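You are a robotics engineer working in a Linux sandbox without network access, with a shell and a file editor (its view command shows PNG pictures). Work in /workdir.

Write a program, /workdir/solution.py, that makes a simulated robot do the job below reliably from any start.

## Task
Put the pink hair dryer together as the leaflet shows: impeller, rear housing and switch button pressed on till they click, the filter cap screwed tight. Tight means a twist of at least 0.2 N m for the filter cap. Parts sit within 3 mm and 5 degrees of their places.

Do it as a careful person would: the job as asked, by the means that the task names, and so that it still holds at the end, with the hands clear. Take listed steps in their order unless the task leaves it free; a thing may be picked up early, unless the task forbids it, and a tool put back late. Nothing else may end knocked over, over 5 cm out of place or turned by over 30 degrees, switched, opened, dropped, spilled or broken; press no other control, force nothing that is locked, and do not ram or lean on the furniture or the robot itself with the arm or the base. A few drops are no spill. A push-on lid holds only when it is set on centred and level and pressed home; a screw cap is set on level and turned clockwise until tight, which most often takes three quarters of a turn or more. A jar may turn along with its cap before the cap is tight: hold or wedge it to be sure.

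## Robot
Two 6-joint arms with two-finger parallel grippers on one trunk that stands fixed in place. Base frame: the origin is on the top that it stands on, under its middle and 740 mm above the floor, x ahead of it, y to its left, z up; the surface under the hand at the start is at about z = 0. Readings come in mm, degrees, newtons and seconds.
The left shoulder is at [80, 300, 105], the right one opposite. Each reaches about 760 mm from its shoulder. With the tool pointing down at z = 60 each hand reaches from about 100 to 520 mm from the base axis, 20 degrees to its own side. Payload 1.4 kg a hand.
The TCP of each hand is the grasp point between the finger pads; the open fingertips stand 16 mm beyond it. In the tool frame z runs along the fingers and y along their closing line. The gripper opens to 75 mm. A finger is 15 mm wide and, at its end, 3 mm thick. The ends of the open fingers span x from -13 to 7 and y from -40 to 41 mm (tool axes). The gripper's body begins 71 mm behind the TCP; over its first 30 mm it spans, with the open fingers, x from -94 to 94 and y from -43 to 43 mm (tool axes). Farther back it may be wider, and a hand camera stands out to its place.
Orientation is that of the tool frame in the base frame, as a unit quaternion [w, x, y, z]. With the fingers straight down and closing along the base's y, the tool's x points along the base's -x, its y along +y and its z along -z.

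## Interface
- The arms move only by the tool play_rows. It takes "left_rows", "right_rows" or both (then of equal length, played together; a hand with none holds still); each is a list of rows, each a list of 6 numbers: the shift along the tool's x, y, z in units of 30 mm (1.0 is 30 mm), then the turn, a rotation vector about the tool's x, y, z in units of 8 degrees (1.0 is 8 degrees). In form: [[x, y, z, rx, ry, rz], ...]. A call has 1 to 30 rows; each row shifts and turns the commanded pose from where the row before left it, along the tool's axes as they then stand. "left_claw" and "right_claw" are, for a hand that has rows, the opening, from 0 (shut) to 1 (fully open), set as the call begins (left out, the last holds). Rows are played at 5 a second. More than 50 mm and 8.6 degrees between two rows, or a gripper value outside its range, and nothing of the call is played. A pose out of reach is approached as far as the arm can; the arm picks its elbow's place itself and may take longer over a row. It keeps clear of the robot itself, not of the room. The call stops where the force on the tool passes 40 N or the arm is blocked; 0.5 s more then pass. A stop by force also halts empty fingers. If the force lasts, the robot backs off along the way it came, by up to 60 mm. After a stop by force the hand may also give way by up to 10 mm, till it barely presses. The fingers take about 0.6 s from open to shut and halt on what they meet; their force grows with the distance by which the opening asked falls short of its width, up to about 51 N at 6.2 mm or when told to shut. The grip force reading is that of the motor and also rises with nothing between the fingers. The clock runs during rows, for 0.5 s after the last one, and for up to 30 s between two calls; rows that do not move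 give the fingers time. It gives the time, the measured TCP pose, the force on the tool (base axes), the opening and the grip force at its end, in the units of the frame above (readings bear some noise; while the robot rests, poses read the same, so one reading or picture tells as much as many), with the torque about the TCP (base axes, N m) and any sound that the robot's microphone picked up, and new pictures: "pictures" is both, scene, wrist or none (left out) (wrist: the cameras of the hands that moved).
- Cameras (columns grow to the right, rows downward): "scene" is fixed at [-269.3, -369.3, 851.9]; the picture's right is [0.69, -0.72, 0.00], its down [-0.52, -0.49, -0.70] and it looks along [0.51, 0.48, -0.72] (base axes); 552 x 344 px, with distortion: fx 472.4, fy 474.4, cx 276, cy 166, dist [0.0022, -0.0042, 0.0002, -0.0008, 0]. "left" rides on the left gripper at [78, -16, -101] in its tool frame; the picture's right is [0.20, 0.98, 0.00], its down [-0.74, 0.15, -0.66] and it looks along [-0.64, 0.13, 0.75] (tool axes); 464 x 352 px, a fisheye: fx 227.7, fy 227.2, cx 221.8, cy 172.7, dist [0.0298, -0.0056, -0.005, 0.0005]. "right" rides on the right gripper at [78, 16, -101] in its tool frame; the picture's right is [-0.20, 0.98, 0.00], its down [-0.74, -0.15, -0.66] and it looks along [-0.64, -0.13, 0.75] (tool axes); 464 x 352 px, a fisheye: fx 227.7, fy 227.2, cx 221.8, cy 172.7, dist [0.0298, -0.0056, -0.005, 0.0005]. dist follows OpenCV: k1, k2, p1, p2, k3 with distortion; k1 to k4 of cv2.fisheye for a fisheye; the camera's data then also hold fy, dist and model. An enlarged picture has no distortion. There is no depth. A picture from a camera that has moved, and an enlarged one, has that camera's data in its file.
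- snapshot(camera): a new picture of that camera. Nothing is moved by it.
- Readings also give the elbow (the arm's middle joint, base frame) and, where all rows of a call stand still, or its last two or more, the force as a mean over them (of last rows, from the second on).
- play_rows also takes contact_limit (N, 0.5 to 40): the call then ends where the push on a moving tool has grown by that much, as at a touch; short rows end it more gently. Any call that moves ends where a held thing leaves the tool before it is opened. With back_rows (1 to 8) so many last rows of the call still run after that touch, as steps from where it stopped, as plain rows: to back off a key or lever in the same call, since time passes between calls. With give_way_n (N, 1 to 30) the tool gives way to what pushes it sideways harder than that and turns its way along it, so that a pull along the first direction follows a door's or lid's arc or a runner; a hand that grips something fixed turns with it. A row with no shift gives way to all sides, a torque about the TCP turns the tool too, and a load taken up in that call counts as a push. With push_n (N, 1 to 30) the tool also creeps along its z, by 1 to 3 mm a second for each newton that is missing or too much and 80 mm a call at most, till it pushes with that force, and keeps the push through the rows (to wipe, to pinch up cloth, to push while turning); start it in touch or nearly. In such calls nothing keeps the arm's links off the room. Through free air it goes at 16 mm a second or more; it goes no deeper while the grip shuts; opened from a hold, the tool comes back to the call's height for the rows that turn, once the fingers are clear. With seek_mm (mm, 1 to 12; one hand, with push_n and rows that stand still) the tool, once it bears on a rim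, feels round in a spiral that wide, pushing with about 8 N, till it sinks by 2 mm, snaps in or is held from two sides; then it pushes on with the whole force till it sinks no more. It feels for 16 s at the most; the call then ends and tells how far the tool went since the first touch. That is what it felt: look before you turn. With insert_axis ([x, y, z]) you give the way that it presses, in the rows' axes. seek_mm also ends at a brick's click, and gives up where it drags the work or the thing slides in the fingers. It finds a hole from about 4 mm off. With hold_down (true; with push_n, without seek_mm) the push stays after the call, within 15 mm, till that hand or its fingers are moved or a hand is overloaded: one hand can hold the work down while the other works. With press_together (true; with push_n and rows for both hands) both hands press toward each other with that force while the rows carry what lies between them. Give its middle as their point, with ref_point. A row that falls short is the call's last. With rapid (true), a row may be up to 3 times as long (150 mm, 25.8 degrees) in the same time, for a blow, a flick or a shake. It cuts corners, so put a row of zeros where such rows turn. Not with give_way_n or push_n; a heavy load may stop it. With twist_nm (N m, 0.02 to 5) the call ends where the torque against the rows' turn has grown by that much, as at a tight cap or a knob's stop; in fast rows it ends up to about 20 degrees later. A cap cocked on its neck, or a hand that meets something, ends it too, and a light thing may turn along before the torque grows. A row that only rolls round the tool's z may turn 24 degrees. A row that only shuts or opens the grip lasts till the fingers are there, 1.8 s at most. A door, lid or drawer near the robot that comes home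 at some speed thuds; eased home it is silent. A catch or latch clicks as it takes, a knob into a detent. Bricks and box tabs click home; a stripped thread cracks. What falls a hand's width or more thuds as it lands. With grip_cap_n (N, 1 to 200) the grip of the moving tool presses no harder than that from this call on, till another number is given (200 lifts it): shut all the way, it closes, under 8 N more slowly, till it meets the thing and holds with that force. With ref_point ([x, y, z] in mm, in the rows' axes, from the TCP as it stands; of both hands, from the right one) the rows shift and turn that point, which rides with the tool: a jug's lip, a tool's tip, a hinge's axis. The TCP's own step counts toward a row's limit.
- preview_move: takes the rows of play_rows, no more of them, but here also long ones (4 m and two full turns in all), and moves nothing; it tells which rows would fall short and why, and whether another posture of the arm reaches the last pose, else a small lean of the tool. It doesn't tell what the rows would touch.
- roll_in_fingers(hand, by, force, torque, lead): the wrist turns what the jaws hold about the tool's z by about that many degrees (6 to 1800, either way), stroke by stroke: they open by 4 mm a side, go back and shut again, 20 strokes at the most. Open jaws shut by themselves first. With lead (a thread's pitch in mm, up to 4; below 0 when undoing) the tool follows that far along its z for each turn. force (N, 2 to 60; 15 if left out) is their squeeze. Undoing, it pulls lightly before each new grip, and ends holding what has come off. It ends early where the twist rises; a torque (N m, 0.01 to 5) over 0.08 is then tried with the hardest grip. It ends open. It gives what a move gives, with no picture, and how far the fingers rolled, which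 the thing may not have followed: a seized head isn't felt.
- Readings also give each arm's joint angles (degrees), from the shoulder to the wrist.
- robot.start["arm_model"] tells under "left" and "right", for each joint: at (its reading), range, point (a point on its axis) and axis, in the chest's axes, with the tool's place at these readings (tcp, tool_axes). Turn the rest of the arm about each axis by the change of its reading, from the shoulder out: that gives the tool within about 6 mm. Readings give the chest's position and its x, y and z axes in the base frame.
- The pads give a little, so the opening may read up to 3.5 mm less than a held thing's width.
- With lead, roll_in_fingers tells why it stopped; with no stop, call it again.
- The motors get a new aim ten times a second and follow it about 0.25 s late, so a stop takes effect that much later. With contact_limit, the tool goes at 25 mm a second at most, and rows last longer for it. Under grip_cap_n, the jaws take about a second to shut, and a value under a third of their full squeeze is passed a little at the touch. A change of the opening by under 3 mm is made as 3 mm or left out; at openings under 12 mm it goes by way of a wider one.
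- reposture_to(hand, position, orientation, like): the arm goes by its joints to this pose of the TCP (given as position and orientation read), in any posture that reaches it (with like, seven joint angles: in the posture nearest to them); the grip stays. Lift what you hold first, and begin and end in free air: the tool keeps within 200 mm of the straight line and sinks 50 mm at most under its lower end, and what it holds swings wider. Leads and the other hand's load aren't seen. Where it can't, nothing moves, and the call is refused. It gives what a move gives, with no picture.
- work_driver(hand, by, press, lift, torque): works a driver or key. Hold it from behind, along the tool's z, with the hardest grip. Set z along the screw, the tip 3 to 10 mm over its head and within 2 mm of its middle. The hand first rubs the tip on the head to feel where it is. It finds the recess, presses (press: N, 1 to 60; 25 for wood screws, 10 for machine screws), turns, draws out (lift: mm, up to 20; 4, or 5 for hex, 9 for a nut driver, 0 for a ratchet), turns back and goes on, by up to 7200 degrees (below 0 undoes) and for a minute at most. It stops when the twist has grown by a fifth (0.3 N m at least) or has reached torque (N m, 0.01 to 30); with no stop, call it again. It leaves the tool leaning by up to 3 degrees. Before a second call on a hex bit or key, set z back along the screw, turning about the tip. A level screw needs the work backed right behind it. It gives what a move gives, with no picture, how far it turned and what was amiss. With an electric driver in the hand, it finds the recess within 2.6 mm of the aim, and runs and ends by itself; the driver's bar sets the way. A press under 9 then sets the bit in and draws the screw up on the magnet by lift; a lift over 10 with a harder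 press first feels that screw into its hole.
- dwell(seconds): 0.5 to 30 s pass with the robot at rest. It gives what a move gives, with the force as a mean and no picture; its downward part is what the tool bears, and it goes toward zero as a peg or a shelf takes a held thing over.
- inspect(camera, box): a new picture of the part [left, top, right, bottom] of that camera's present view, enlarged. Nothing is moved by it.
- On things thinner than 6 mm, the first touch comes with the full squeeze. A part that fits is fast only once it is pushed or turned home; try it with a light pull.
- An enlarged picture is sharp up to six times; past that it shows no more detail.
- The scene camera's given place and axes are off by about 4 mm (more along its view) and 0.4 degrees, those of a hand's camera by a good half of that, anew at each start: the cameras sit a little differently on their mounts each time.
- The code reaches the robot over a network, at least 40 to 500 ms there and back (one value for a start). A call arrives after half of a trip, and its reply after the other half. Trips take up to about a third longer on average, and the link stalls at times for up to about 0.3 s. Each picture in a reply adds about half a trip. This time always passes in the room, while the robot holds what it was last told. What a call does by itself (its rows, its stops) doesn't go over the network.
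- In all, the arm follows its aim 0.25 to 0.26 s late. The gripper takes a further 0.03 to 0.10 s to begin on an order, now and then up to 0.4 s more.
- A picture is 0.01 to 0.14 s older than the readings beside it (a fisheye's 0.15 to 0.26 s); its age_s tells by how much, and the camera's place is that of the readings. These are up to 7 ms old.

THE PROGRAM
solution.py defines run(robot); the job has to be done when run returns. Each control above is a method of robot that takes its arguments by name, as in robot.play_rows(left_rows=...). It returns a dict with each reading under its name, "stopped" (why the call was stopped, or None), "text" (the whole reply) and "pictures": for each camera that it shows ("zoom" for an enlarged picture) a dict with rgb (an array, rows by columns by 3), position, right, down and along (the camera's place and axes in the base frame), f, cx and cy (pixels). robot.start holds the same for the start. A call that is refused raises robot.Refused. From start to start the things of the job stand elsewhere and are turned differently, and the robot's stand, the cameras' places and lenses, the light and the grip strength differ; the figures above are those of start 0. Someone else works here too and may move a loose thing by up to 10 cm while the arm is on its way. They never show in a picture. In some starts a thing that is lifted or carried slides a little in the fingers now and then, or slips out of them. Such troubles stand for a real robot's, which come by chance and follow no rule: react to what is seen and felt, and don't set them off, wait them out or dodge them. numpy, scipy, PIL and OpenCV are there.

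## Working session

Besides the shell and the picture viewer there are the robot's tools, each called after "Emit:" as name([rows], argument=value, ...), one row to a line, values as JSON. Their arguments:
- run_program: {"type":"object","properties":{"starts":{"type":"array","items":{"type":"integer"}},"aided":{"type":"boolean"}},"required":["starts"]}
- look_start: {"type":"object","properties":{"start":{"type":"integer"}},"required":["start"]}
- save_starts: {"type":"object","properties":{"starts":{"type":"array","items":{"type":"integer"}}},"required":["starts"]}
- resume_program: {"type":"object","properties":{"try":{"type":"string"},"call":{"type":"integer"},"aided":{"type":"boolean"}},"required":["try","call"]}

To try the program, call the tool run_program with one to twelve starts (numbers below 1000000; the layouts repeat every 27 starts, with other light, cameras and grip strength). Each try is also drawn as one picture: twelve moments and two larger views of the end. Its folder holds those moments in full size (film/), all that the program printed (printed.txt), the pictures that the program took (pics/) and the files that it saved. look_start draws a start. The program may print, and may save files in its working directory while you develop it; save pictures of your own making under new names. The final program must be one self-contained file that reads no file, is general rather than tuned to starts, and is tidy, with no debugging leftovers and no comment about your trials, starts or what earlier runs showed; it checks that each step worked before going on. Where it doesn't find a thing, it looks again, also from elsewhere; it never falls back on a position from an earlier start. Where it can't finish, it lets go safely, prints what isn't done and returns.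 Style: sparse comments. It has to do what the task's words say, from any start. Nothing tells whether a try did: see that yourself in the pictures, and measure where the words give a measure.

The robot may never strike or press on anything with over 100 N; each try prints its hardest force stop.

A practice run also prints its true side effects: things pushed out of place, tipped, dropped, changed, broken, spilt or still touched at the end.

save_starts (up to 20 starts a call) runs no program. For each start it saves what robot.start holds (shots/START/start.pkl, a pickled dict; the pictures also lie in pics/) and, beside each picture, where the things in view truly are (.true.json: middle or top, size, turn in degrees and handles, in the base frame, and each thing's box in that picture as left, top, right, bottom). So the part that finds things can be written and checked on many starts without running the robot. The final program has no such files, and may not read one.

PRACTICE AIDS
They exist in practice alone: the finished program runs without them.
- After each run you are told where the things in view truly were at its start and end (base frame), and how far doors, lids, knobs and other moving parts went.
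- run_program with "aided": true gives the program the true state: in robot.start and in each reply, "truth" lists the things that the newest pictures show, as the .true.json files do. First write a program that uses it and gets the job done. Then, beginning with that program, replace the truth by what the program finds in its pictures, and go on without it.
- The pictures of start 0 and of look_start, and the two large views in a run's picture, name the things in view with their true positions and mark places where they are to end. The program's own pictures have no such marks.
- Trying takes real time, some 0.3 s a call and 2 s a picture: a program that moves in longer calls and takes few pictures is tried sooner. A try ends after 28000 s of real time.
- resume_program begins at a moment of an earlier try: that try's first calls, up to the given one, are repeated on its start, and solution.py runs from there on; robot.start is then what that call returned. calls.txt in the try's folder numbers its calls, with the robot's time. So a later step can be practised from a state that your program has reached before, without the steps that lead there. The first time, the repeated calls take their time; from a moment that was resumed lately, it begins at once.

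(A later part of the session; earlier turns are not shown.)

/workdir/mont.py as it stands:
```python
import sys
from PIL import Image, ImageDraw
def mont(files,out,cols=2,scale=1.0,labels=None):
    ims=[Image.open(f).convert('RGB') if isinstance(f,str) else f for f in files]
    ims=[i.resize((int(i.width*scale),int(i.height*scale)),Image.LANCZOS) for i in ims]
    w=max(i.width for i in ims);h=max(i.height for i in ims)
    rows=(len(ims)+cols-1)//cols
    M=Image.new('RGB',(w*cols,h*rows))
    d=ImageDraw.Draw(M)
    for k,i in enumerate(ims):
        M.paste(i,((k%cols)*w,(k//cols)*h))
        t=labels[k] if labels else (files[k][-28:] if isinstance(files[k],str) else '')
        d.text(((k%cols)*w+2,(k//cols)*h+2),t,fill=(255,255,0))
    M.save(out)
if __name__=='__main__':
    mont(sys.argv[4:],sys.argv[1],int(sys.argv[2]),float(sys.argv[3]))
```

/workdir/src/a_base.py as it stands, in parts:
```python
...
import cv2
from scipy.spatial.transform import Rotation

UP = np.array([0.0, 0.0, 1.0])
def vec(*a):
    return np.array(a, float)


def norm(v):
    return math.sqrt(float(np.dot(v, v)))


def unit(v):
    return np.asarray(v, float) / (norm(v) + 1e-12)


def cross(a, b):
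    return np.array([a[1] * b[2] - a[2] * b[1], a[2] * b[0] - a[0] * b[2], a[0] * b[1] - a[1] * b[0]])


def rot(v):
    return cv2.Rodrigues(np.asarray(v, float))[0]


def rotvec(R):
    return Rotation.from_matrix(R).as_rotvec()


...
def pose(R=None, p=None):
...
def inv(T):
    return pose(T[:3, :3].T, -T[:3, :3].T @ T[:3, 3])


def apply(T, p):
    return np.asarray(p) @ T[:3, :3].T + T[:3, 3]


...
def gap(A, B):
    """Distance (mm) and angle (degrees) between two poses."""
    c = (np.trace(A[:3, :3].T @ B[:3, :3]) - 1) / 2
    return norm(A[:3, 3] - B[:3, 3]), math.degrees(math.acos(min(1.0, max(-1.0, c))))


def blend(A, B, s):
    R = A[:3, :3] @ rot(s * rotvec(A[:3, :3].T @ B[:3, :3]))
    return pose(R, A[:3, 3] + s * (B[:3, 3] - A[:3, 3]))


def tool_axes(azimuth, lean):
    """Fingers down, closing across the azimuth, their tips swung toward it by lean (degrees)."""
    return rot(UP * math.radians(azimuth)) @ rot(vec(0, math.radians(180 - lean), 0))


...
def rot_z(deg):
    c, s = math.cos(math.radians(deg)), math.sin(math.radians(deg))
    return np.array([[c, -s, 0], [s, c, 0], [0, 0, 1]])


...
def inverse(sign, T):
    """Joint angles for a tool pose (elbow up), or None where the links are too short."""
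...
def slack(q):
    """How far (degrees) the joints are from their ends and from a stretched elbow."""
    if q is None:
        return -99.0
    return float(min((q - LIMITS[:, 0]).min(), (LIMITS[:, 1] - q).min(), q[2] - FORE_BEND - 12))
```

View /workdir/view/a.png

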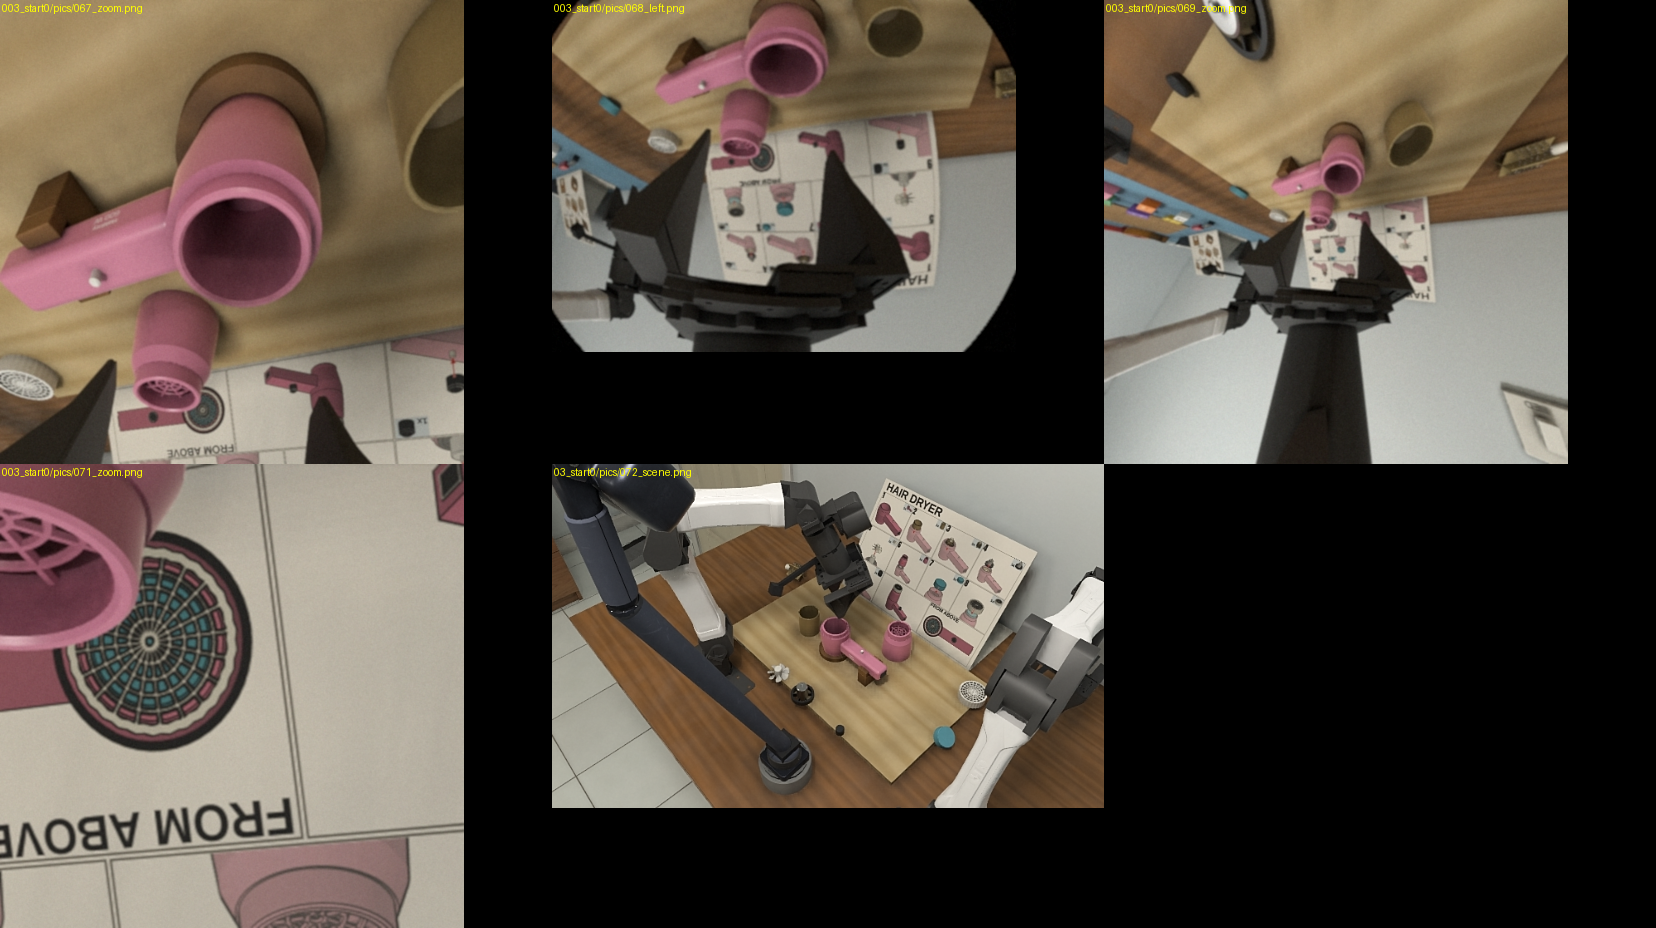

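```bash
cd /workdir; cat > exp/dev.py <<'E'
import pickle
np.set_printoptions(precision=2,suppress=True,linewidth=200)
LOG=open('log.txt','w')
def log(*a): print(*a,file=LOG,flush=True)
def project_raw(c,P):
    d=(np.atleast_2d(P)-c['position'])@np.array([c['right'],c['down'],c['along']]).T
    if c.get('model')=='fisheye':
        r=np.hypot(d[:,0],d[:,1])+1e-9;t=np.arctan2(r,d[:,2]);k=c['dist']
        s=t*(1+k[0]*t**2+k[1]*t**4+k[2]*t**6+k[3]*t**8)/r
    else: s=1/d[:,2]
    return np.stack([c['cx']+c['f']*s*d[:,0],c['cy']+c.get('fy',c['f'])*s*d[:,1]],1)
class A:
    def __init__(s,robot,side):
        s.robot=robot;s.side=side;s.sign=1 if side=='left' else -1
        s.read(robot.start); s.cmd=s.T.copy()
        c=robot.start['pictures'][side]; s.cam0=c
        s.mount=inv(s.T)@pose(np.array([c['right'],c['down'],c['along']]).T,c['position'])
    def read(s,r):
        q=r[s.side+'_orientation']
        s.T=pose(Rotation.from_quat([*q[1:],q[0]]).as_matrix(),r[s.side+'_position'])
        s.q=np.delete(r[s.side+'_joint angles'],2); s.F=np.array(r[s.side+'_force']); s.r=r
    def rows(s,Ts):
        out=[];c=s.cmd
        for T in Ts:
            d=inv(c)@T; out.append([*(d[:3,3]/30),*(np.degrees(rotvec(d[:3,:3]))/8)]); c=T
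        return [[float(x) for x in r] for r in out]
    def go(s,T,step=30,deg=7,hold=0,**kw):
        d,a=gap(s.cmd,T); n=max(1,math.ceil(max(d/step,a/deg)))
        Ts=[blend(s.cmd,T,(i+1)/n) for i in range(n)]+[T]*hold
        assert slack(inverse(s.sign,T))>0,(T,inverse(s.sign,T))
        for i in range(0,len(Ts),30):
            r=s.robot.play_rows(**{s.side+'_rows':s.rows(Ts[i:i+30])},**kw); s.cmd=Ts[i:i+30][-1]; s.read(r)
        return r
    def show(s,t=''):
        qc=inverse(s.sign,s.cmd)
        log(t,'t',s.r['time_s'],'cmd',s.cmd[:3,3],'err',s.T[:3,3]-s.cmd[:3,3],'dq',s.q-qc,'F',s.F,'w',s.r[s.side+'_width'],s.r[s.side+'_finger_force'],s.r['stopped'])
    def az(s,p): return math.degrees(math.atan2(p[1]-300*s.sign,p[0]-60))
    def cam(s):
        C=s.T@s.mount; c=dict(s.cam0); c.update(position=C[:3,3],right=C[:3,0],down=C[:3,1],along=C[:3,2]); return c
    def zoom(s,p,rad,tag='',cam=None,name=None):
        c=cam or s.cam(); d=unit(p-c['position']); u=unit(cross(d,c['down'])); v=cross(d,u)
        px=project_raw(c,[p+rad*(math.cos(a)*u+math.sin(a)*v) for a in np.arange(8)*math.pi/4])
        h,w=c['rgb'].shape[:2]
        b=[max(0,px[:,0].min()),max(0,px[:,1].min()),min(w,px[:,0].max()),min(h,px[:,1].max())]
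        r=s.robot.inspect(camera=name or s.side,box=[int(round(x)) for x in b])
        z=dict(r['pictures']['zoom']); z.update(tag=tag,q=s.q.copy(),T=s.T.copy(),cmd=s.cmd.copy(),side=s.side,box=b,truth=r.get('truth'),F=s.F); SHOTS.append(z); return z
SHOTS=[]
def save(): pickle.dump(SHOTS,open('shots.pkl','wb'))
E
cat > exp/e2.py <<'E'
def run(robot):
    R=A(robot,'right'); tr={t['name']:t for t in robot.start['truth']}
    R.go(pose(tool_axes(10,25),vec(380,-280,200)))
    b=tr['dryer body'];y=np.radians(b['yaw']);e=vec(np.cos(y),np.sin(y),0)
    items=[('barrel',vec(*b['centre'])-57.5*e,60,96),('stem',vec(*b['centre'])+30*e+UP*25,45,96)]
    for n in ('switch button','heater core','dryer motor','dryer impeller','mica liner','rear housing','filter cap','lint filter'):
        t=tr[n]; items.append((n,vec(*t['centre']),norm(t['size'])/2*0.9+10,t['foot_top_z'][1]))
    try:
      for n,p,rad,top in items:
        for k,(lean,back,z) in enumerate(((0,55,125),(22,35,125),(10,0,150))):
            az=R.az(p); d=vec(math.cos(math.radians(az)),math.sin(math.radians(az)),0)
            if k==0: back=-20
            if k==1: back=60
            for extra in range(0,300,10):
                T=pose(tool_axes(az+(20 if k==2 else 0),lean+extra*0.1),vec(p[0],p[1],z)-d*(back+extra*0.7))
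                if slack(inverse(-1,T))>3: break
            R.go(T,hold=1); R.show(n)
            R.zoom(p,rad,f'{n} {k}')
            if k==0 or n=='barrel':
                z=dict(robot.inspect(camera='right',box=[40,0,420,200])['pictures']['zoom']); z.update(tag='wide',q=R.q.copy(),T=R.T.copy(),cmd=R.cmd.copy(),side='right'); SHOTS.append(z)
    finally: save()
E
cat src/a_base.py exp/dev.py exp/e2.py > solution.py
```

```text
(no output)
```

Emit:
run_program(starts=[12], aided=true)

```text
start 12: the program ran to its end; ended at 90 s after 73 calls; force stops 0; side effects: none; picture: runs/004_start12/film.png
truly, at the start (base frame, mm): mica liner middle [356.0, 66.0, 44.0], turned -142.0 degrees; heater core middle [147.0, -27.0, 43.0], turned 57.0 degrees; dryer motor middle [170.0, 40.0, 37.0], turned 142.0 degrees; lint filter middle [590.0, -173.0, 22.0], turned -29.0 degrees; dryer impeller middle [259.0, 11.0, 25.0], turned -165.0 degrees; rear housing middle [501.0, -84.0, 52.0], turned -39.0 degrees; filter cap middle [494.0, -233.0, 24.0], turned 63.0 degrees; switch button middle [236.0, -61.0, 22.0], turned -71.0 degrees; dryer body middle [388.0, -140.0, 55.0], turned -39.0 degrees; dryer board middle [384.0, -118.0, 30.0], turned -39.0 degrees; dryer leaflet middle [551.0, 88.0, 133.0], turned -39.0 degrees
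truly, at the end (base frame, mm): mica liner middle [356.0, 66.0, 44.0], turned -142.0 degrees; heater core middle [147.0, -27.0, 43.0], turned 57.0 degrees; dryer motor middle [170.0, 40.0, 37.0], turned 142.0 degrees; lint filter middle [590.0, -173.0, 22.0], turned -29.0 degrees; dryer impeller middle [259.0, 11.0, 25.0], turned -165.0 degrees; rear housing middle [501.0, -84.0, 52.0], turned -39.0 degrees; filter cap middle [494.0, -233.0, 24.0], turned 63.0 degrees; switch button middle [236.0, -61.0, 22.0], turned -71.0 degrees; dryer body middle [388.0, -140.0, 55.0], turned -39.0 degrees; dryer board middle [384.0, -118.0, 30.0], turned -39.0 degrees; dryer leaflet middle [551.0, 88.0, 133.0], turned -39.0 degrees
```

```bash
cd /workdir; ls runs/004_start12; cat > sh.py <<'E'
import sys,pickle
from PIL import Image
from mont import mont
def show(run,sel,cols=4,scale=0.85,out='view/a.png'):
    import glob
    S=pickle.load(open(glob.glob(f'runs/{run}*/shots.pkl')[0],'rb'))
    idx=[i for i,s in enumerate(S) if sel(i,s['tag'])]
    mont([Image.fromarray(S[i]['rgb']) for i in idx],out,cols,scale,[f"{i} {S[i]['tag']} f{S[i]['f']:.0f}" for i in idx])
if __name__=='__main__':
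    show(sys.argv[1],eval('lambda i,t:'+sys.argv[2]),int(sys.argv[3]),float(sys.argv[4]))
E
python3 sh.py 004 "t!='wide' and (t[-1] in '01' )" 5 0.8
```

```text
calls.txt
film
film.png
log.txt
pics
printed.txt
shots.pkl
solution.py
```

View /workdir/view/a.png

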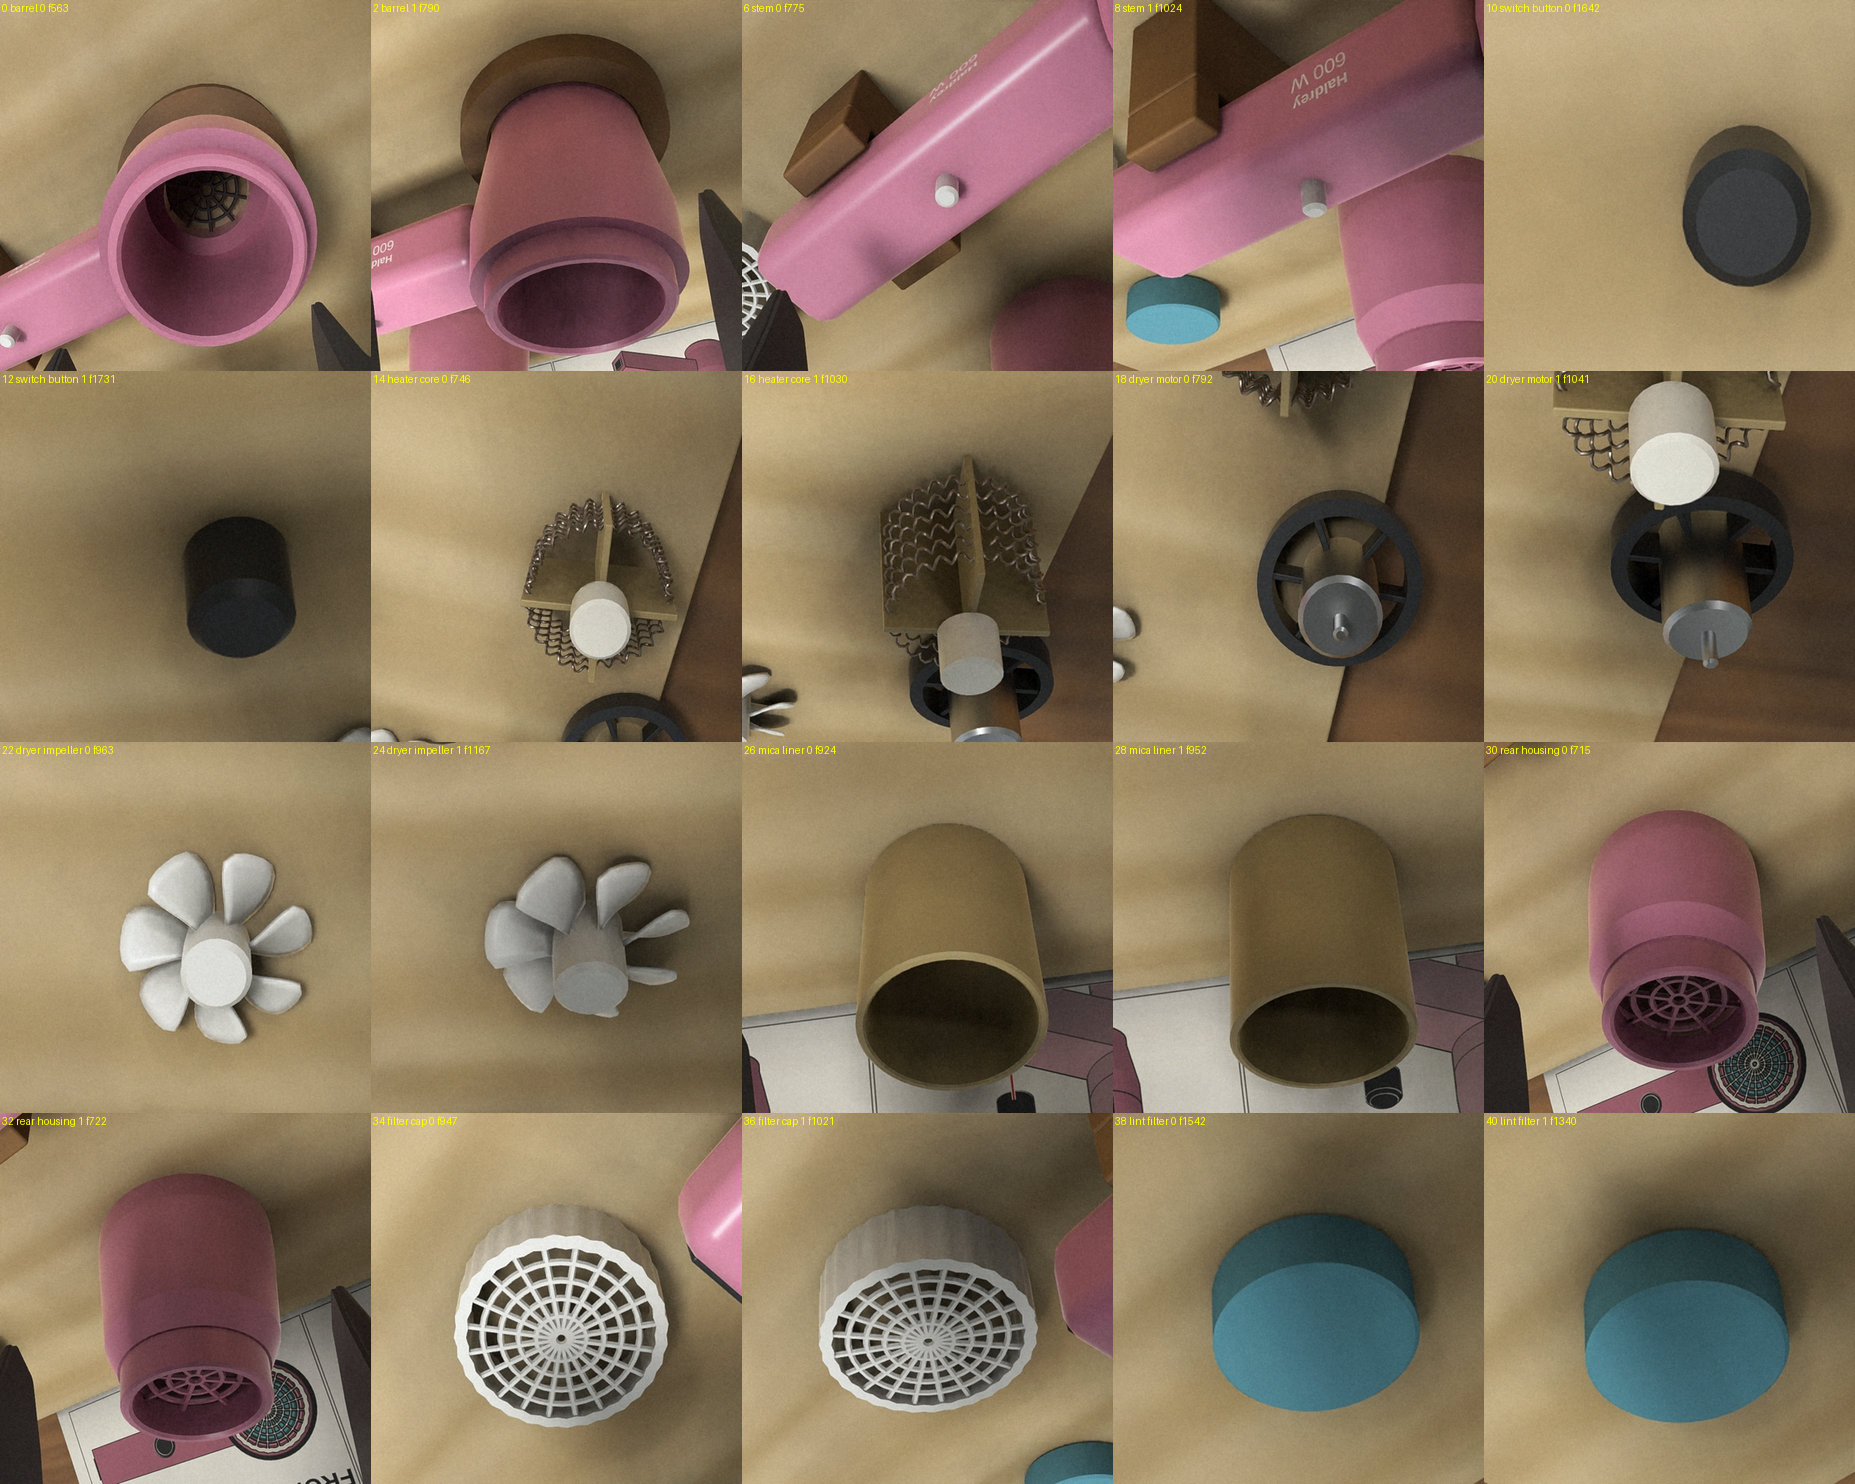

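```bash
cd /workdir; cat > src/b_vision.py <<'E'


# ---------------------------------------------------------------- fitting shapes to pictures

class Picture:
    """An undistorted picture; T is the camera's pose as far as it is known."""

    def __init__(self, data):
        self.rgb = np.ascontiguousarray(data["rgb"], np.uint8)
        self.h, self.w = self.rgb.shape[:2]
        self.f, self.c = float(data["f"]), vec(data["cx"], data["cy"])
        U, _, V = np.linalg.svd(np.array([data["right"], data["down"], data["along"]]).T)
        self.read = pose(U @ V, data["position"])
        self.T = self.read.copy()
        self.blockers = []
        self._smooth = {}

    @property
    def eye(self):
        return self.T[:3, 3]

    def project(self, P):
        X = (np.atleast_2d(P) - self.T[:3, 3]) @ self.T[:3, :3]
        return self.c + self.f * X[:, :2] / np.maximum(X[:, 2:], 1e-3), X

    def ray(self, uv):
        uv = np.atleast_2d(uv)
        return np.c_[(uv - self.c) / self.f, np.ones(len(uv))] @ self.T[:3, :3].T

    def on_level(self, uv, z):
        d = self.ray(uv)
        return self.eye + d * ((z - self.eye[2]) / np.minimum(d[:, 2], -1e-6))[:, None]

    def inside(self, uv, margin=0):
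        return (uv.min(1) >= margin) & (uv[:, 0] <= self.w - 1 - margin) & (uv[:, 1] <= self.h - 1 - margin)

    def tones(self, sigma):
        """Log brightness and two log colour ratios, so that shade counts for little."""
        if sigma not in self._smooth:
            g = np.log(cv2.GaussianBlur(self.rgb.astype(np.float32), (0, 0), sigma) + 18)
            r, gr, b = g[..., 0], g[..., 1], g[..., 2]
            self._smooth[sigma] = np.dstack([(r + gr + b) / 3, 1.5 * (r - gr), 1.2 * (b - (r + gr) / 2)])
        return self._smooth[sigma]


def lookup(image, uv):
    uv = np.asarray(uv, np.float32)
    flat = uv.reshape(len(uv), -1, 2)
    out = cv2.remap(image, flat[..., 0], flat[..., 1], cv2.INTER_LINEAR, borderMode=cv2.BORDER_REPLICATE)
    return out.reshape(uv.shape[:-1] + image.shape[2:])


class Hull:
    """A convex block given by its corners."""

    def __init__(self, corners):
        self.corners = np.array(corners, float)
        self.planes = np.unique(ConvexHull(self.corners).equations.round(5), axis=0)

    def entry(self, P, D):
        """Where the lines P + t D enter and leave the block."""
        a = P @ self.planes[:, :3].T + self.planes[:, 3]
        b = D @ self.planes[:, :3].T
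        t = -a / np.where(np.abs(b) < 1e-9, 1e-9, b)
        return np.where(b < -1e-9, t, -1e9).max(1), np.where(b >= -1e-9, t, 1e9).min(1)

    def distance(self, P):
        return (P @ self.planes[:, :3].T + self.planes[:, 3]).max(-1)


def box(x0, x1, y0, y1, z0, z1):
    return Hull([(x, y, z) for x in (x0, x1) for y in (y0, y1) for z in (z0, z1)])


class Shape:
    """Outlines (r, z, weight of the ring there, weight of the flank that follows) turned about z,
    with straight edges (from, to, weight) and blocks that hide what lies behind them."""

    def __init__(self, outlines=(), lines=(), blocks=()):
        self.rings = [v[:3] for o in outlines for v in o if v[2] > 0]
        self.cones = np.array([(*a[:2], *b[:2], a[3]) for o in outlines for a, b in zip(o, o[1:])]).reshape(-1, 5)
        self.lines = [(vec(*a), vec(*b), w) for a, b, w in lines]
        self.blocks = list(blocks)

    def hits(self, P, D):
        """For each line P + t D, all t at which it meets a surface (nan for none)."""
        out = [np.full((len(P), 1), np.nan)]
        if len(self.cones):
            r0, z0, r1, z1 = self.cones[:, :4].T
            flat = np.abs(z1 - z0) < 1e-3
            k = (r1 - r0) / np.where(flat, 1, z1 - z0)
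            pp, pd, dd = ((u[:, :2] * v[:, :2]).sum(1)[:, None] for u, v in ((P, P), (P, D), (D, D)))
            pz, dz = P[:, 2:], np.where(np.abs(D[:, 2:]) < 1e-9, 1e-9, D[:, 2:])
            r = r0 + k * (pz - z0)
            a, b, c = dd - (k * dz) ** 2, pd - r * k * dz, pp - r * r
            with np.errstate(invalid="ignore", divide="ignore"):
                root = np.sqrt(b * b - a * c)
                for t in ((-b - root) / a, (-b + root) / a):
                    z = pz + t * dz
                    out.append(np.where(~flat & ((z - z0) * (z - z1) <= 0), t, np.nan))
                t = (z0 - pz) / dz
                r = np.sqrt(np.maximum(pp + 2 * t * pd + t * t * dd, 0))
                out.append(np.where(flat & ((r - r0) * (r - r1) <= 0), t, np.nan))
        for block in self.blocks:
            a, b = block.entry(P, D)
            out += [np.where(a < b, t, np.nan)[:, None] for t in (a, b)]
        return np.hstack(out)

    def hides(self, P, eye, skin=0.8):
        D = eye - P
        far = np.linalg.norm(D, axis=1, keepdims=True)
        t = self.hits(P, D / far)
        return ((t > skin) & (t < far)).any(1)

    def edges(self, eye, step):
        """Points, tangents, weights and edge numbers of all edges seen from eye, hidden ones too."""
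        parts = []
        for r, z, w in self.rings:
            n = int(min(120, max(14, 2 * math.pi * r / step)))
            a = (np.arange(n) + 0.5) * 2 * math.pi / n
            c, s = np.cos(a), np.sin(a)
            parts.append((np.c_[r * c, r * s, np.full(n, z)], np.c_[-s, c, 0 * c], w))
        lines = list(self.lines)
        rho, az = math.hypot(eye[0], eye[1]), math.atan2(eye[1], eye[0])
        for r0, z0, r1, z1, w in self.cones:
            if w > 0:
                c = (r0 + (r1 - r0) * (eye[2] - z0) / (z1 - z0)) / max(rho, 1e-6)
                for side in (-1, 1) if abs(c) < 0.97 else ():
                    u = vec(math.cos(az + side * math.acos(c)), math.sin(az + side * math.acos(c)), 0)
                    lines.append(((r0 + 0.03) * u + z0 * UP, (r1 + 0.03) * u + z1 * UP, w))
        for a, b, w in lines:
            n = int(min(70, max(2, norm(b - a) / step)))
            parts.append((a + np.outer((np.arange(n) + 0.5) / n, b - a), np.tile(unit(b - a), (n, 1)), w))
        return (np.vstack([p[0] for p in parts]), np.vstack([p[1] for p in parts]),
                np.concatenate([np.full(len(p[0]), float(p[2])) for p in parts]),
                np.concatenate([np.full(len(p[0]), i) for i, p in enumerate(parts)]))


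def unblocked(P, eye, blockers):
    ok = np.ones(len(P), bool)
    for shape, T in blockers:
        Ti = inv(T)
        ok &= ~shape.hides(apply(Ti, P), apply(Ti, eye))
    return ok


class Trace:
    """The visible edges of some placed shapes in a picture, and how they move with a small
    shift and turn about a pivot."""

    def __init__(self, pic, placed, pivot, spacing=7.0):
        cols = []
        for k, (shape, T) in enumerate(placed):
            eye = apply(inv(T), pic.eye)
            depth = max(60.0, float((T[:3, 3] - pic.eye) @ pic.T[:3, 2]))
            P, D, w, ids = shape.edges(eye, spacing * depth / pic.f)
            cols.append((apply(T, P), D @ T[:3, :3].T, w, ids + 1000 * k))
        P, D, w, ids = (np.concatenate(c) for c in zip(*cols))
        uv, X = pic.project(P)
        ok = pic.inside(uv, 3) & (X[:, 2] > 20)
        own = np.ones(len(P), bool)
        own[ok] = unblocked(P[ok], pic.eye, placed)
        self.possible = float(w[own].sum())
        ok &= own
        ok[ok] = unblocked(P[ok], pic.eye, pic.blockers)
        self.pic, self.index = pic, np.flatnonzero(ok)
        self.P, self.uv, self.w, self.ids, X = P[ok], uv[ok], w[ok], ids[ok], X[ok]
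        d = D[ok] @ pic.T[:3, :3]
        t = d[:, :2] - X[:, :2] * d[:, 2:] / X[:, 2:]
        length = np.linalg.norm(t, axis=1, keepdims=True)
        self.t = t / (length + 1e-9)
        self.w = self.w * np.minimum(1, length[:, 0] + 0.1)
        self.n = np.c_[-self.t[:, 1], self.t[:, 0]]
        g = np.c_[self.n, -(self.n * X[:, :2]).sum(1) / X[:, 2]] * (pic.f / X[:, 2:])
        self.g = g @ pic.T[:3, :3].T
        self.J = np.c_[self.g, np.cross(self.P - pivot, self.g)]

    def scan(self, reach, stride=1.0):
        """Edge strength (0 to 1) across each point, at self.s pixels from it."""
        sigma = 0.9 if stride < 1.5 else 1.6 if stride < 3 else 2.8
        m = int(math.ceil(reach / stride)) + 2
        s = np.arange(-m, m + 1) * stride
        side = np.arange(-2, 3) * 1.5
        uv = self.uv[:, None, None] + s[None, :, None, None] * self.n[:, None, None]
        uv = uv + side[None, None, :, None] * self.t[:, None, None]
        v = lookup(self.pic.tones(sigma), uv)
        self.across = v.mean(2)
        g = np.linalg.norm(self.across[:, 2:] - self.across[:, :-2], axis=2) / (2 * stride)
        along = np.linalg.norm(v[:, 1:-1, 3:].mean(2) - v[:, 1:-1, :2].mean(2), axis=2) / 4.5
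        g = np.maximum(g - 0.5 * along, 0) * (sigma + 0.6)
        a, b, c = g[:, :-2], g[:, 1:-1], g[:, 2:]
        peak = (b > a) & (b >= c)
        self.s = s[2:-2]
        self.at = self.s + stride * np.where(peak, 0.5 * (a - c) / np.minimum(a - 2 * b + c, -1e-9), 0)
        self.strength = np.where(peak, b * b / (b * b + 0.03 ** 2) * (0.75 + 0.25 * np.minimum(b / 0.25, 1)), 0)
        self.stride = stride
        return self

    def match(self, shift, sigma):
        """The likeliest edge for each point once it has moved by shift: its place and its worth."""
        p = self.strength * np.exp(-0.5 * ((self.at - shift[:, None]) / sigma) ** 2)
        k = p.argmax(1)
        rows = np.arange(len(k))
        return self.at[rows, k], p[rows, k]

    def table(self, sigma):
        """The worth of each place across each point."""
        m = int(math.ceil(2 * sigma / self.stride))
        padded = np.pad(self.strength, ((0, 0), (m, m)))
        n = self.strength.shape[1]
        return np.max([padded[:, m + k:m + k + n] * math.exp(-0.5 * (k * self.stride / sigma) ** 2)
                       for k in range(-m, m + 1)], axis=0).astype(np.float32)


def twist(d, pivot):
    R = rot(d[3:])
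    return pose(R, pivot + d[:3] - R @ pivot)


def untwist(M, pivot):
    return np.r_[apply(M, pivot) - pivot, rotvec(M[:3, :3])]


def spread(shift, turn, axes=None):
    """Covariance of a shift (mm) and a turn (degrees), given along the columns of axes."""
    C = np.diag(np.r_[np.broadcast_to(shift, 3), np.radians(np.broadcast_to(turn, 3))] ** 2.0)
    if axes is None:
        return C
    B = np.kron(np.eye(2), axes)
    return B @ C @ B.T


class Fit:
    """Moves placed shapes, all as one, onto the edges of some pictures.
    M is the motion found, score the share of their edges that the pictures bear out."""

    DRAWS = np.random.default_rng(0).normal(size=(1500, 6))

    def __init__(self, pics, placed, pivot, prior, search=True, spacing=7.0):
        self.pics, self.placed, self.pivot, self.spacing = pics, placed, np.array(pivot, float), spacing
        self.prior, self.M = prior, np.eye(4)
        self.score = self.seen = self.count = 0.0
        self.H = np.zeros((6, 6))
        if search:
            self.search()
        for sigmas in ((4, 3, 2.2), (2.2, 1.6, 1.2), (1.2, 1.0)):
            self.polish(sigmas)

    def traces(self, spacing):
        placed = [(s, self.M @ T) for s, T in self.placed]
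        out = [Trace(p, placed, apply(self.M, self.pivot), spacing) for p in self.pics]
        self.possible = sum(t.possible for t in out)
        return [t for t in out if len(t.w) > 3]

    def search(self):
        root = np.linalg.cholesky(self.prior)
        for scale in (1.0, 0.5, 0.25):
            traces = self.traces(self.spacing * 1.5)
            if not traces:
                return
            wide = max(np.percentile(np.linalg.norm(t.J @ root, axis=1), 80) for t in traces) * scale
            if wide < 1.5:
                return
            reach = min(3 * wide + 3, 110)
            for t in traces:
                t.scan(reach, max(1.0, reach / 30))
            here = np.linalg.solve(root, untwist(self.M, self.pivot))
            best, size = np.zeros((1, 6)), 1.3 * scale
            for blur in (0.3, 0.17, 0.1):
                z = (best[:, None] + size * self.DRAWS.reshape(len(best), -1, 6)).reshape(-1, 6)
                z[:len(best)] = best
                worth = -0.004 * ((z + here) ** 2).sum(1)
                total = sum(t.w.sum() for t in traces)
                for t in traces:
                    tab = t.table(max(1.2, blur * min(wide, 30)))
                    k = np.rint(((z @ root.T) @ t.J.T - t.s[0]) / t.stride).astype(int)
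                    ok = (k >= 0) & (k < tab.shape[1])
                    worth += (tab[np.arange(len(t.w)), np.clip(k, 0, tab.shape[1] - 1)] * ok) @ t.w / total
                best, size = z[np.argsort(-worth)[:15]], size * 0.35
            self.M = twist(root @ best[0], apply(self.M, self.pivot)) @ self.M

    def polish(self, sigmas):
        self.last = traces = [t.scan(3 * sigmas[0] + 2) for t in self.traces(self.spacing)]
        if not traces:
            self.score = self.seen = self.count = 0.0
            return
        here, stiff, d = untwist(self.M, self.pivot), np.linalg.inv(self.prior), np.zeros(6)
        for sigma in np.repeat(sigmas, 2):
            H, b = np.zeros((6, 6)), np.zeros(6)
            for t in traces:
                t.found, t.worth = t.match(t.J @ d, sigma)
                w = t.w * t.worth / (0.15 + t.worth) * np.sqrt(t.worth) / (1.5 * sigma) ** 2
                H += t.J.T @ (t.J * w[:, None])
                b += t.J.T @ (w * t.found)
            d = np.linalg.solve(H + stiff, b - stiff @ here)
        self.H = H
        self.M = twist(d, apply(self.M, self.pivot)) @ self.M
        self.count = sum(t.w.sum() for t in traces)
        self.score = sum(t.w @ t.worth for t in traces) / self.count
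        self.seen = self.count / max(self.possible, 1e-6)
E
sed -i 's/^from scipy.spatial.transform import Rotation/from scipy.spatial import ConvexHull\nfrom scipy.spatial.transform import Rotation/' src/a_base.py
cat > lib.py <<'E'
import glob,pickle,json,time,sys,os
for f in sorted(glob.glob('/workdir/src/*.py')): exec(compile(open(f).read(),f,'exec'))
from PIL import Image
from mont import mont
np.set_printoptions(precision=2,suppress=True,linewidth=200)
def load(run): return pickle.load(open(glob.glob(f'/workdir/runs/{run}*/shots.pkl')[0],'rb'))
def draw(pic,placed,k=1,im=None,col=None,gain=1.0):
    im=cv2.resize(np.clip(pic.rgb*gain,0,255).astype(np.uint8),None,fx=k,fy=k,interpolation=cv2.INTER_CUBIC) if im is None else im
    t=Trace(pic,placed,np.zeros(3),6)
    if len(t.w)<2: return im
    t.scan(4); at,w=t.match(np.zeros(len(t.w)),1.2)
    for u,a in zip(t.uv,w):
        cv2.circle(im,tuple(int(x) for x in np.rint(((u+0.5)*k-0.5)*8)),8,col or ((0,255,0) if a>0.4 else (255,0,0)),-1,cv2.LINE_AA,3)
    return im
def sheet(ims,cols,scale=1.0,labels=None,out='view/a.png'):
    mont([Image.fromarray(i) for i in ims],'/workdir/'+out,cols,scale,labels or ['']*len(ims))
def truth(start):
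    return {t['name']:t for t in json.load(open(f'/workdir/shots/{start}/pics/000_scene.true.json'))['things']}
E
cat > t2.py <<'E'
from lib import *
S=load('004');tr=truth(12)
b=tr['dryer board'];B=pose(rot_z(b['yaw']),[b['centre'][0],b['centre'][1],0])
c=[(-275,-165),(275,-165),(275,165),(-275,165)]
board=Shape(lines=[((*c[i],14),(*c[i-1],14),1) for i in range(4)],blocks=[box(-275,275,-165,165,0,14)])
def cyl(r,h): return Shape([[(0,0,0,0),(r,0,1,1),(r,h,1,0),(0,h,0,0)]])
pl=[(board,B)]
for n in('lint filter','switch button','mica liner','filter cap'):
    t=tr[n];pl.append((cyl(t['size'][0]/2,t['size'][2]),pose(None,[*t['centre'][:2],14])))
ims=[]
for s in S:
    if s['tag']!='wide':continue
    p=Picture(s); t0=time.time()
    F=Fit([p],pl,s['T'][:3,3],spread(5,3.5))
    d=untwist(F.M,s['T'][:3,3]); print(time.time()-t0,F.score,d[:3],np.degrees(d[3:])@s['T'][:3,:3],s['q'])
    ims.append(draw(p,[(a,F.M@T) for a,T in pl]))
sheet(ims,4,0.9)
for s in range(14):
    tr=truth(s);b=tr['dryer board'];Bi=inv(pose(rot_z(b['yaw']),[b['centre'][0],b['centre'][1],0]))
    print(s,apply(Bi,tr['dryer body']['centre']),apply(Bi,tr['dryer leaflet']['centre']),tr['dryer leaflet']['yaw']-b['yaw'])
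E
python3 t2.py
```

```text
0.07085037231445312 0.5913036936559406 [-4.48  3.44  0.52] [-1.16 -1.75  1.09] [34.3 31.1 65.  83.4 90.  -0.7]
0.0568089485168457 0.6106733904894635 [-2.69  4.61  3.26] [-1.02 -1.89  1.35] [ 34.3  -7.8 111.   55.6  89.9  -0.4]
0.050811767578125 0.6797183943670018 [-2.61  3.84  0.95] [-0.64 -2.28  1.01] [ 35.1  15.6  80.   74.1  87.4 -18. ]
0.06566500663757324 0.6745613240352282 [-2.73  0.35 -0.41] [-0.71 -1.82  1.42] [22.4 33.9 59.4 84.  89.3 -0.9]
0.049474477767944336 0.6302693151934717 [-6.33  4.8   1.04] [-0.95 -1.88  1.09] [53.6 20.2 80.5 78.2 89.1 -0.8]
0.037081003189086914 0.639457695083109 [-6.96  3.18  2.99] [-1.68 -2.65  1.11] [72.  16.6 85.8 76.9 88.9 -1. ]
0.0347597599029541 0.7220766470222003 [-5.71  3.46  3.23] [-1.63 -2.42  1.17] [72.2 30.8 64.7 82.5 89.2 -0.9]
0.03669548034667969 0.5773990433057901 [-4.19  2.99  0.74] [-1.2  -2.15  1.82] [57.8 31.7 62.6 82.9 89.2 -1.1]
0.04664874076843262 0.633639260323016 [-2.92  3.37  2.26] [-1.01 -2.21  1.74] [51.5 38.4 51.6 80.1 89.2 -1. ]
0.04908132553100586 0.6466345746171562 [-1.77  1.42  1.18] [-0.64 -1.85  1.55] [26.4 42.3 44.6 82.  89.6 -0.8]
0.04529595375061035 0.7731258291123362 [-1.57 -0.98 -0.46] [-0.69 -1.98  1.32] [ 9.  39.  50.1 83.8 89.5 -1.2]
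0.04349040985107422 0.8399349673281139 [-1.44  1.73  0.86] [-0.58 -2.01  1.17] [13.3 45.1 40.  81.1 89.4 -1.1]
0 [ 18.07 -14.78  55.  ] [ -1.46 264.54 133.  ] 0.0
1 [ 17.85 -15.05  55.  ] [ -2.43 264.26 133.  ] 0.0
2 [ 17.62 -15.08  55.  ] [ -2.44 264.24 133.  ] 0.0
3 [ 17.74 -15.31  55.  ] [ -1.39 264.06 133.  ] 0.0
4 [ 18.1  -15.05  55.  ] [-14.88 267.56 133.  ] 0.0
5 [ 17.88 -14.78  55.  ] [ -6.9 268.4 133. ] 1.0
6 [ 17.36 -15.09  55.  ] [  1.3  265.19 133.  ] 0.0
7 [ 17.58 -15.36  55.  ] [-11.89 265.74 133.  ] 0.0
8 [ 17.35 -15.39  55.  ] [  0.76 264.34 133.  ] 0.0
9 [ 17.35 -15.39  55.  ] [ -1.4  263.78 133.  ] 0.0
10 [ 17.5  -14.62  55.  ] [ -0.75 265.19 133.  ] 0.0
11 [ 17.88 -14.78  55.  ] [ -0.52 268.88 133.  ] 1.0
12 [ 16.95 -14.58  55.  ] [  0.14 265.19 133.  ] 0.0
13 [ 17.31 -15.66  55.  ] [ -2.07 267.41 133.  ] 1.0
```

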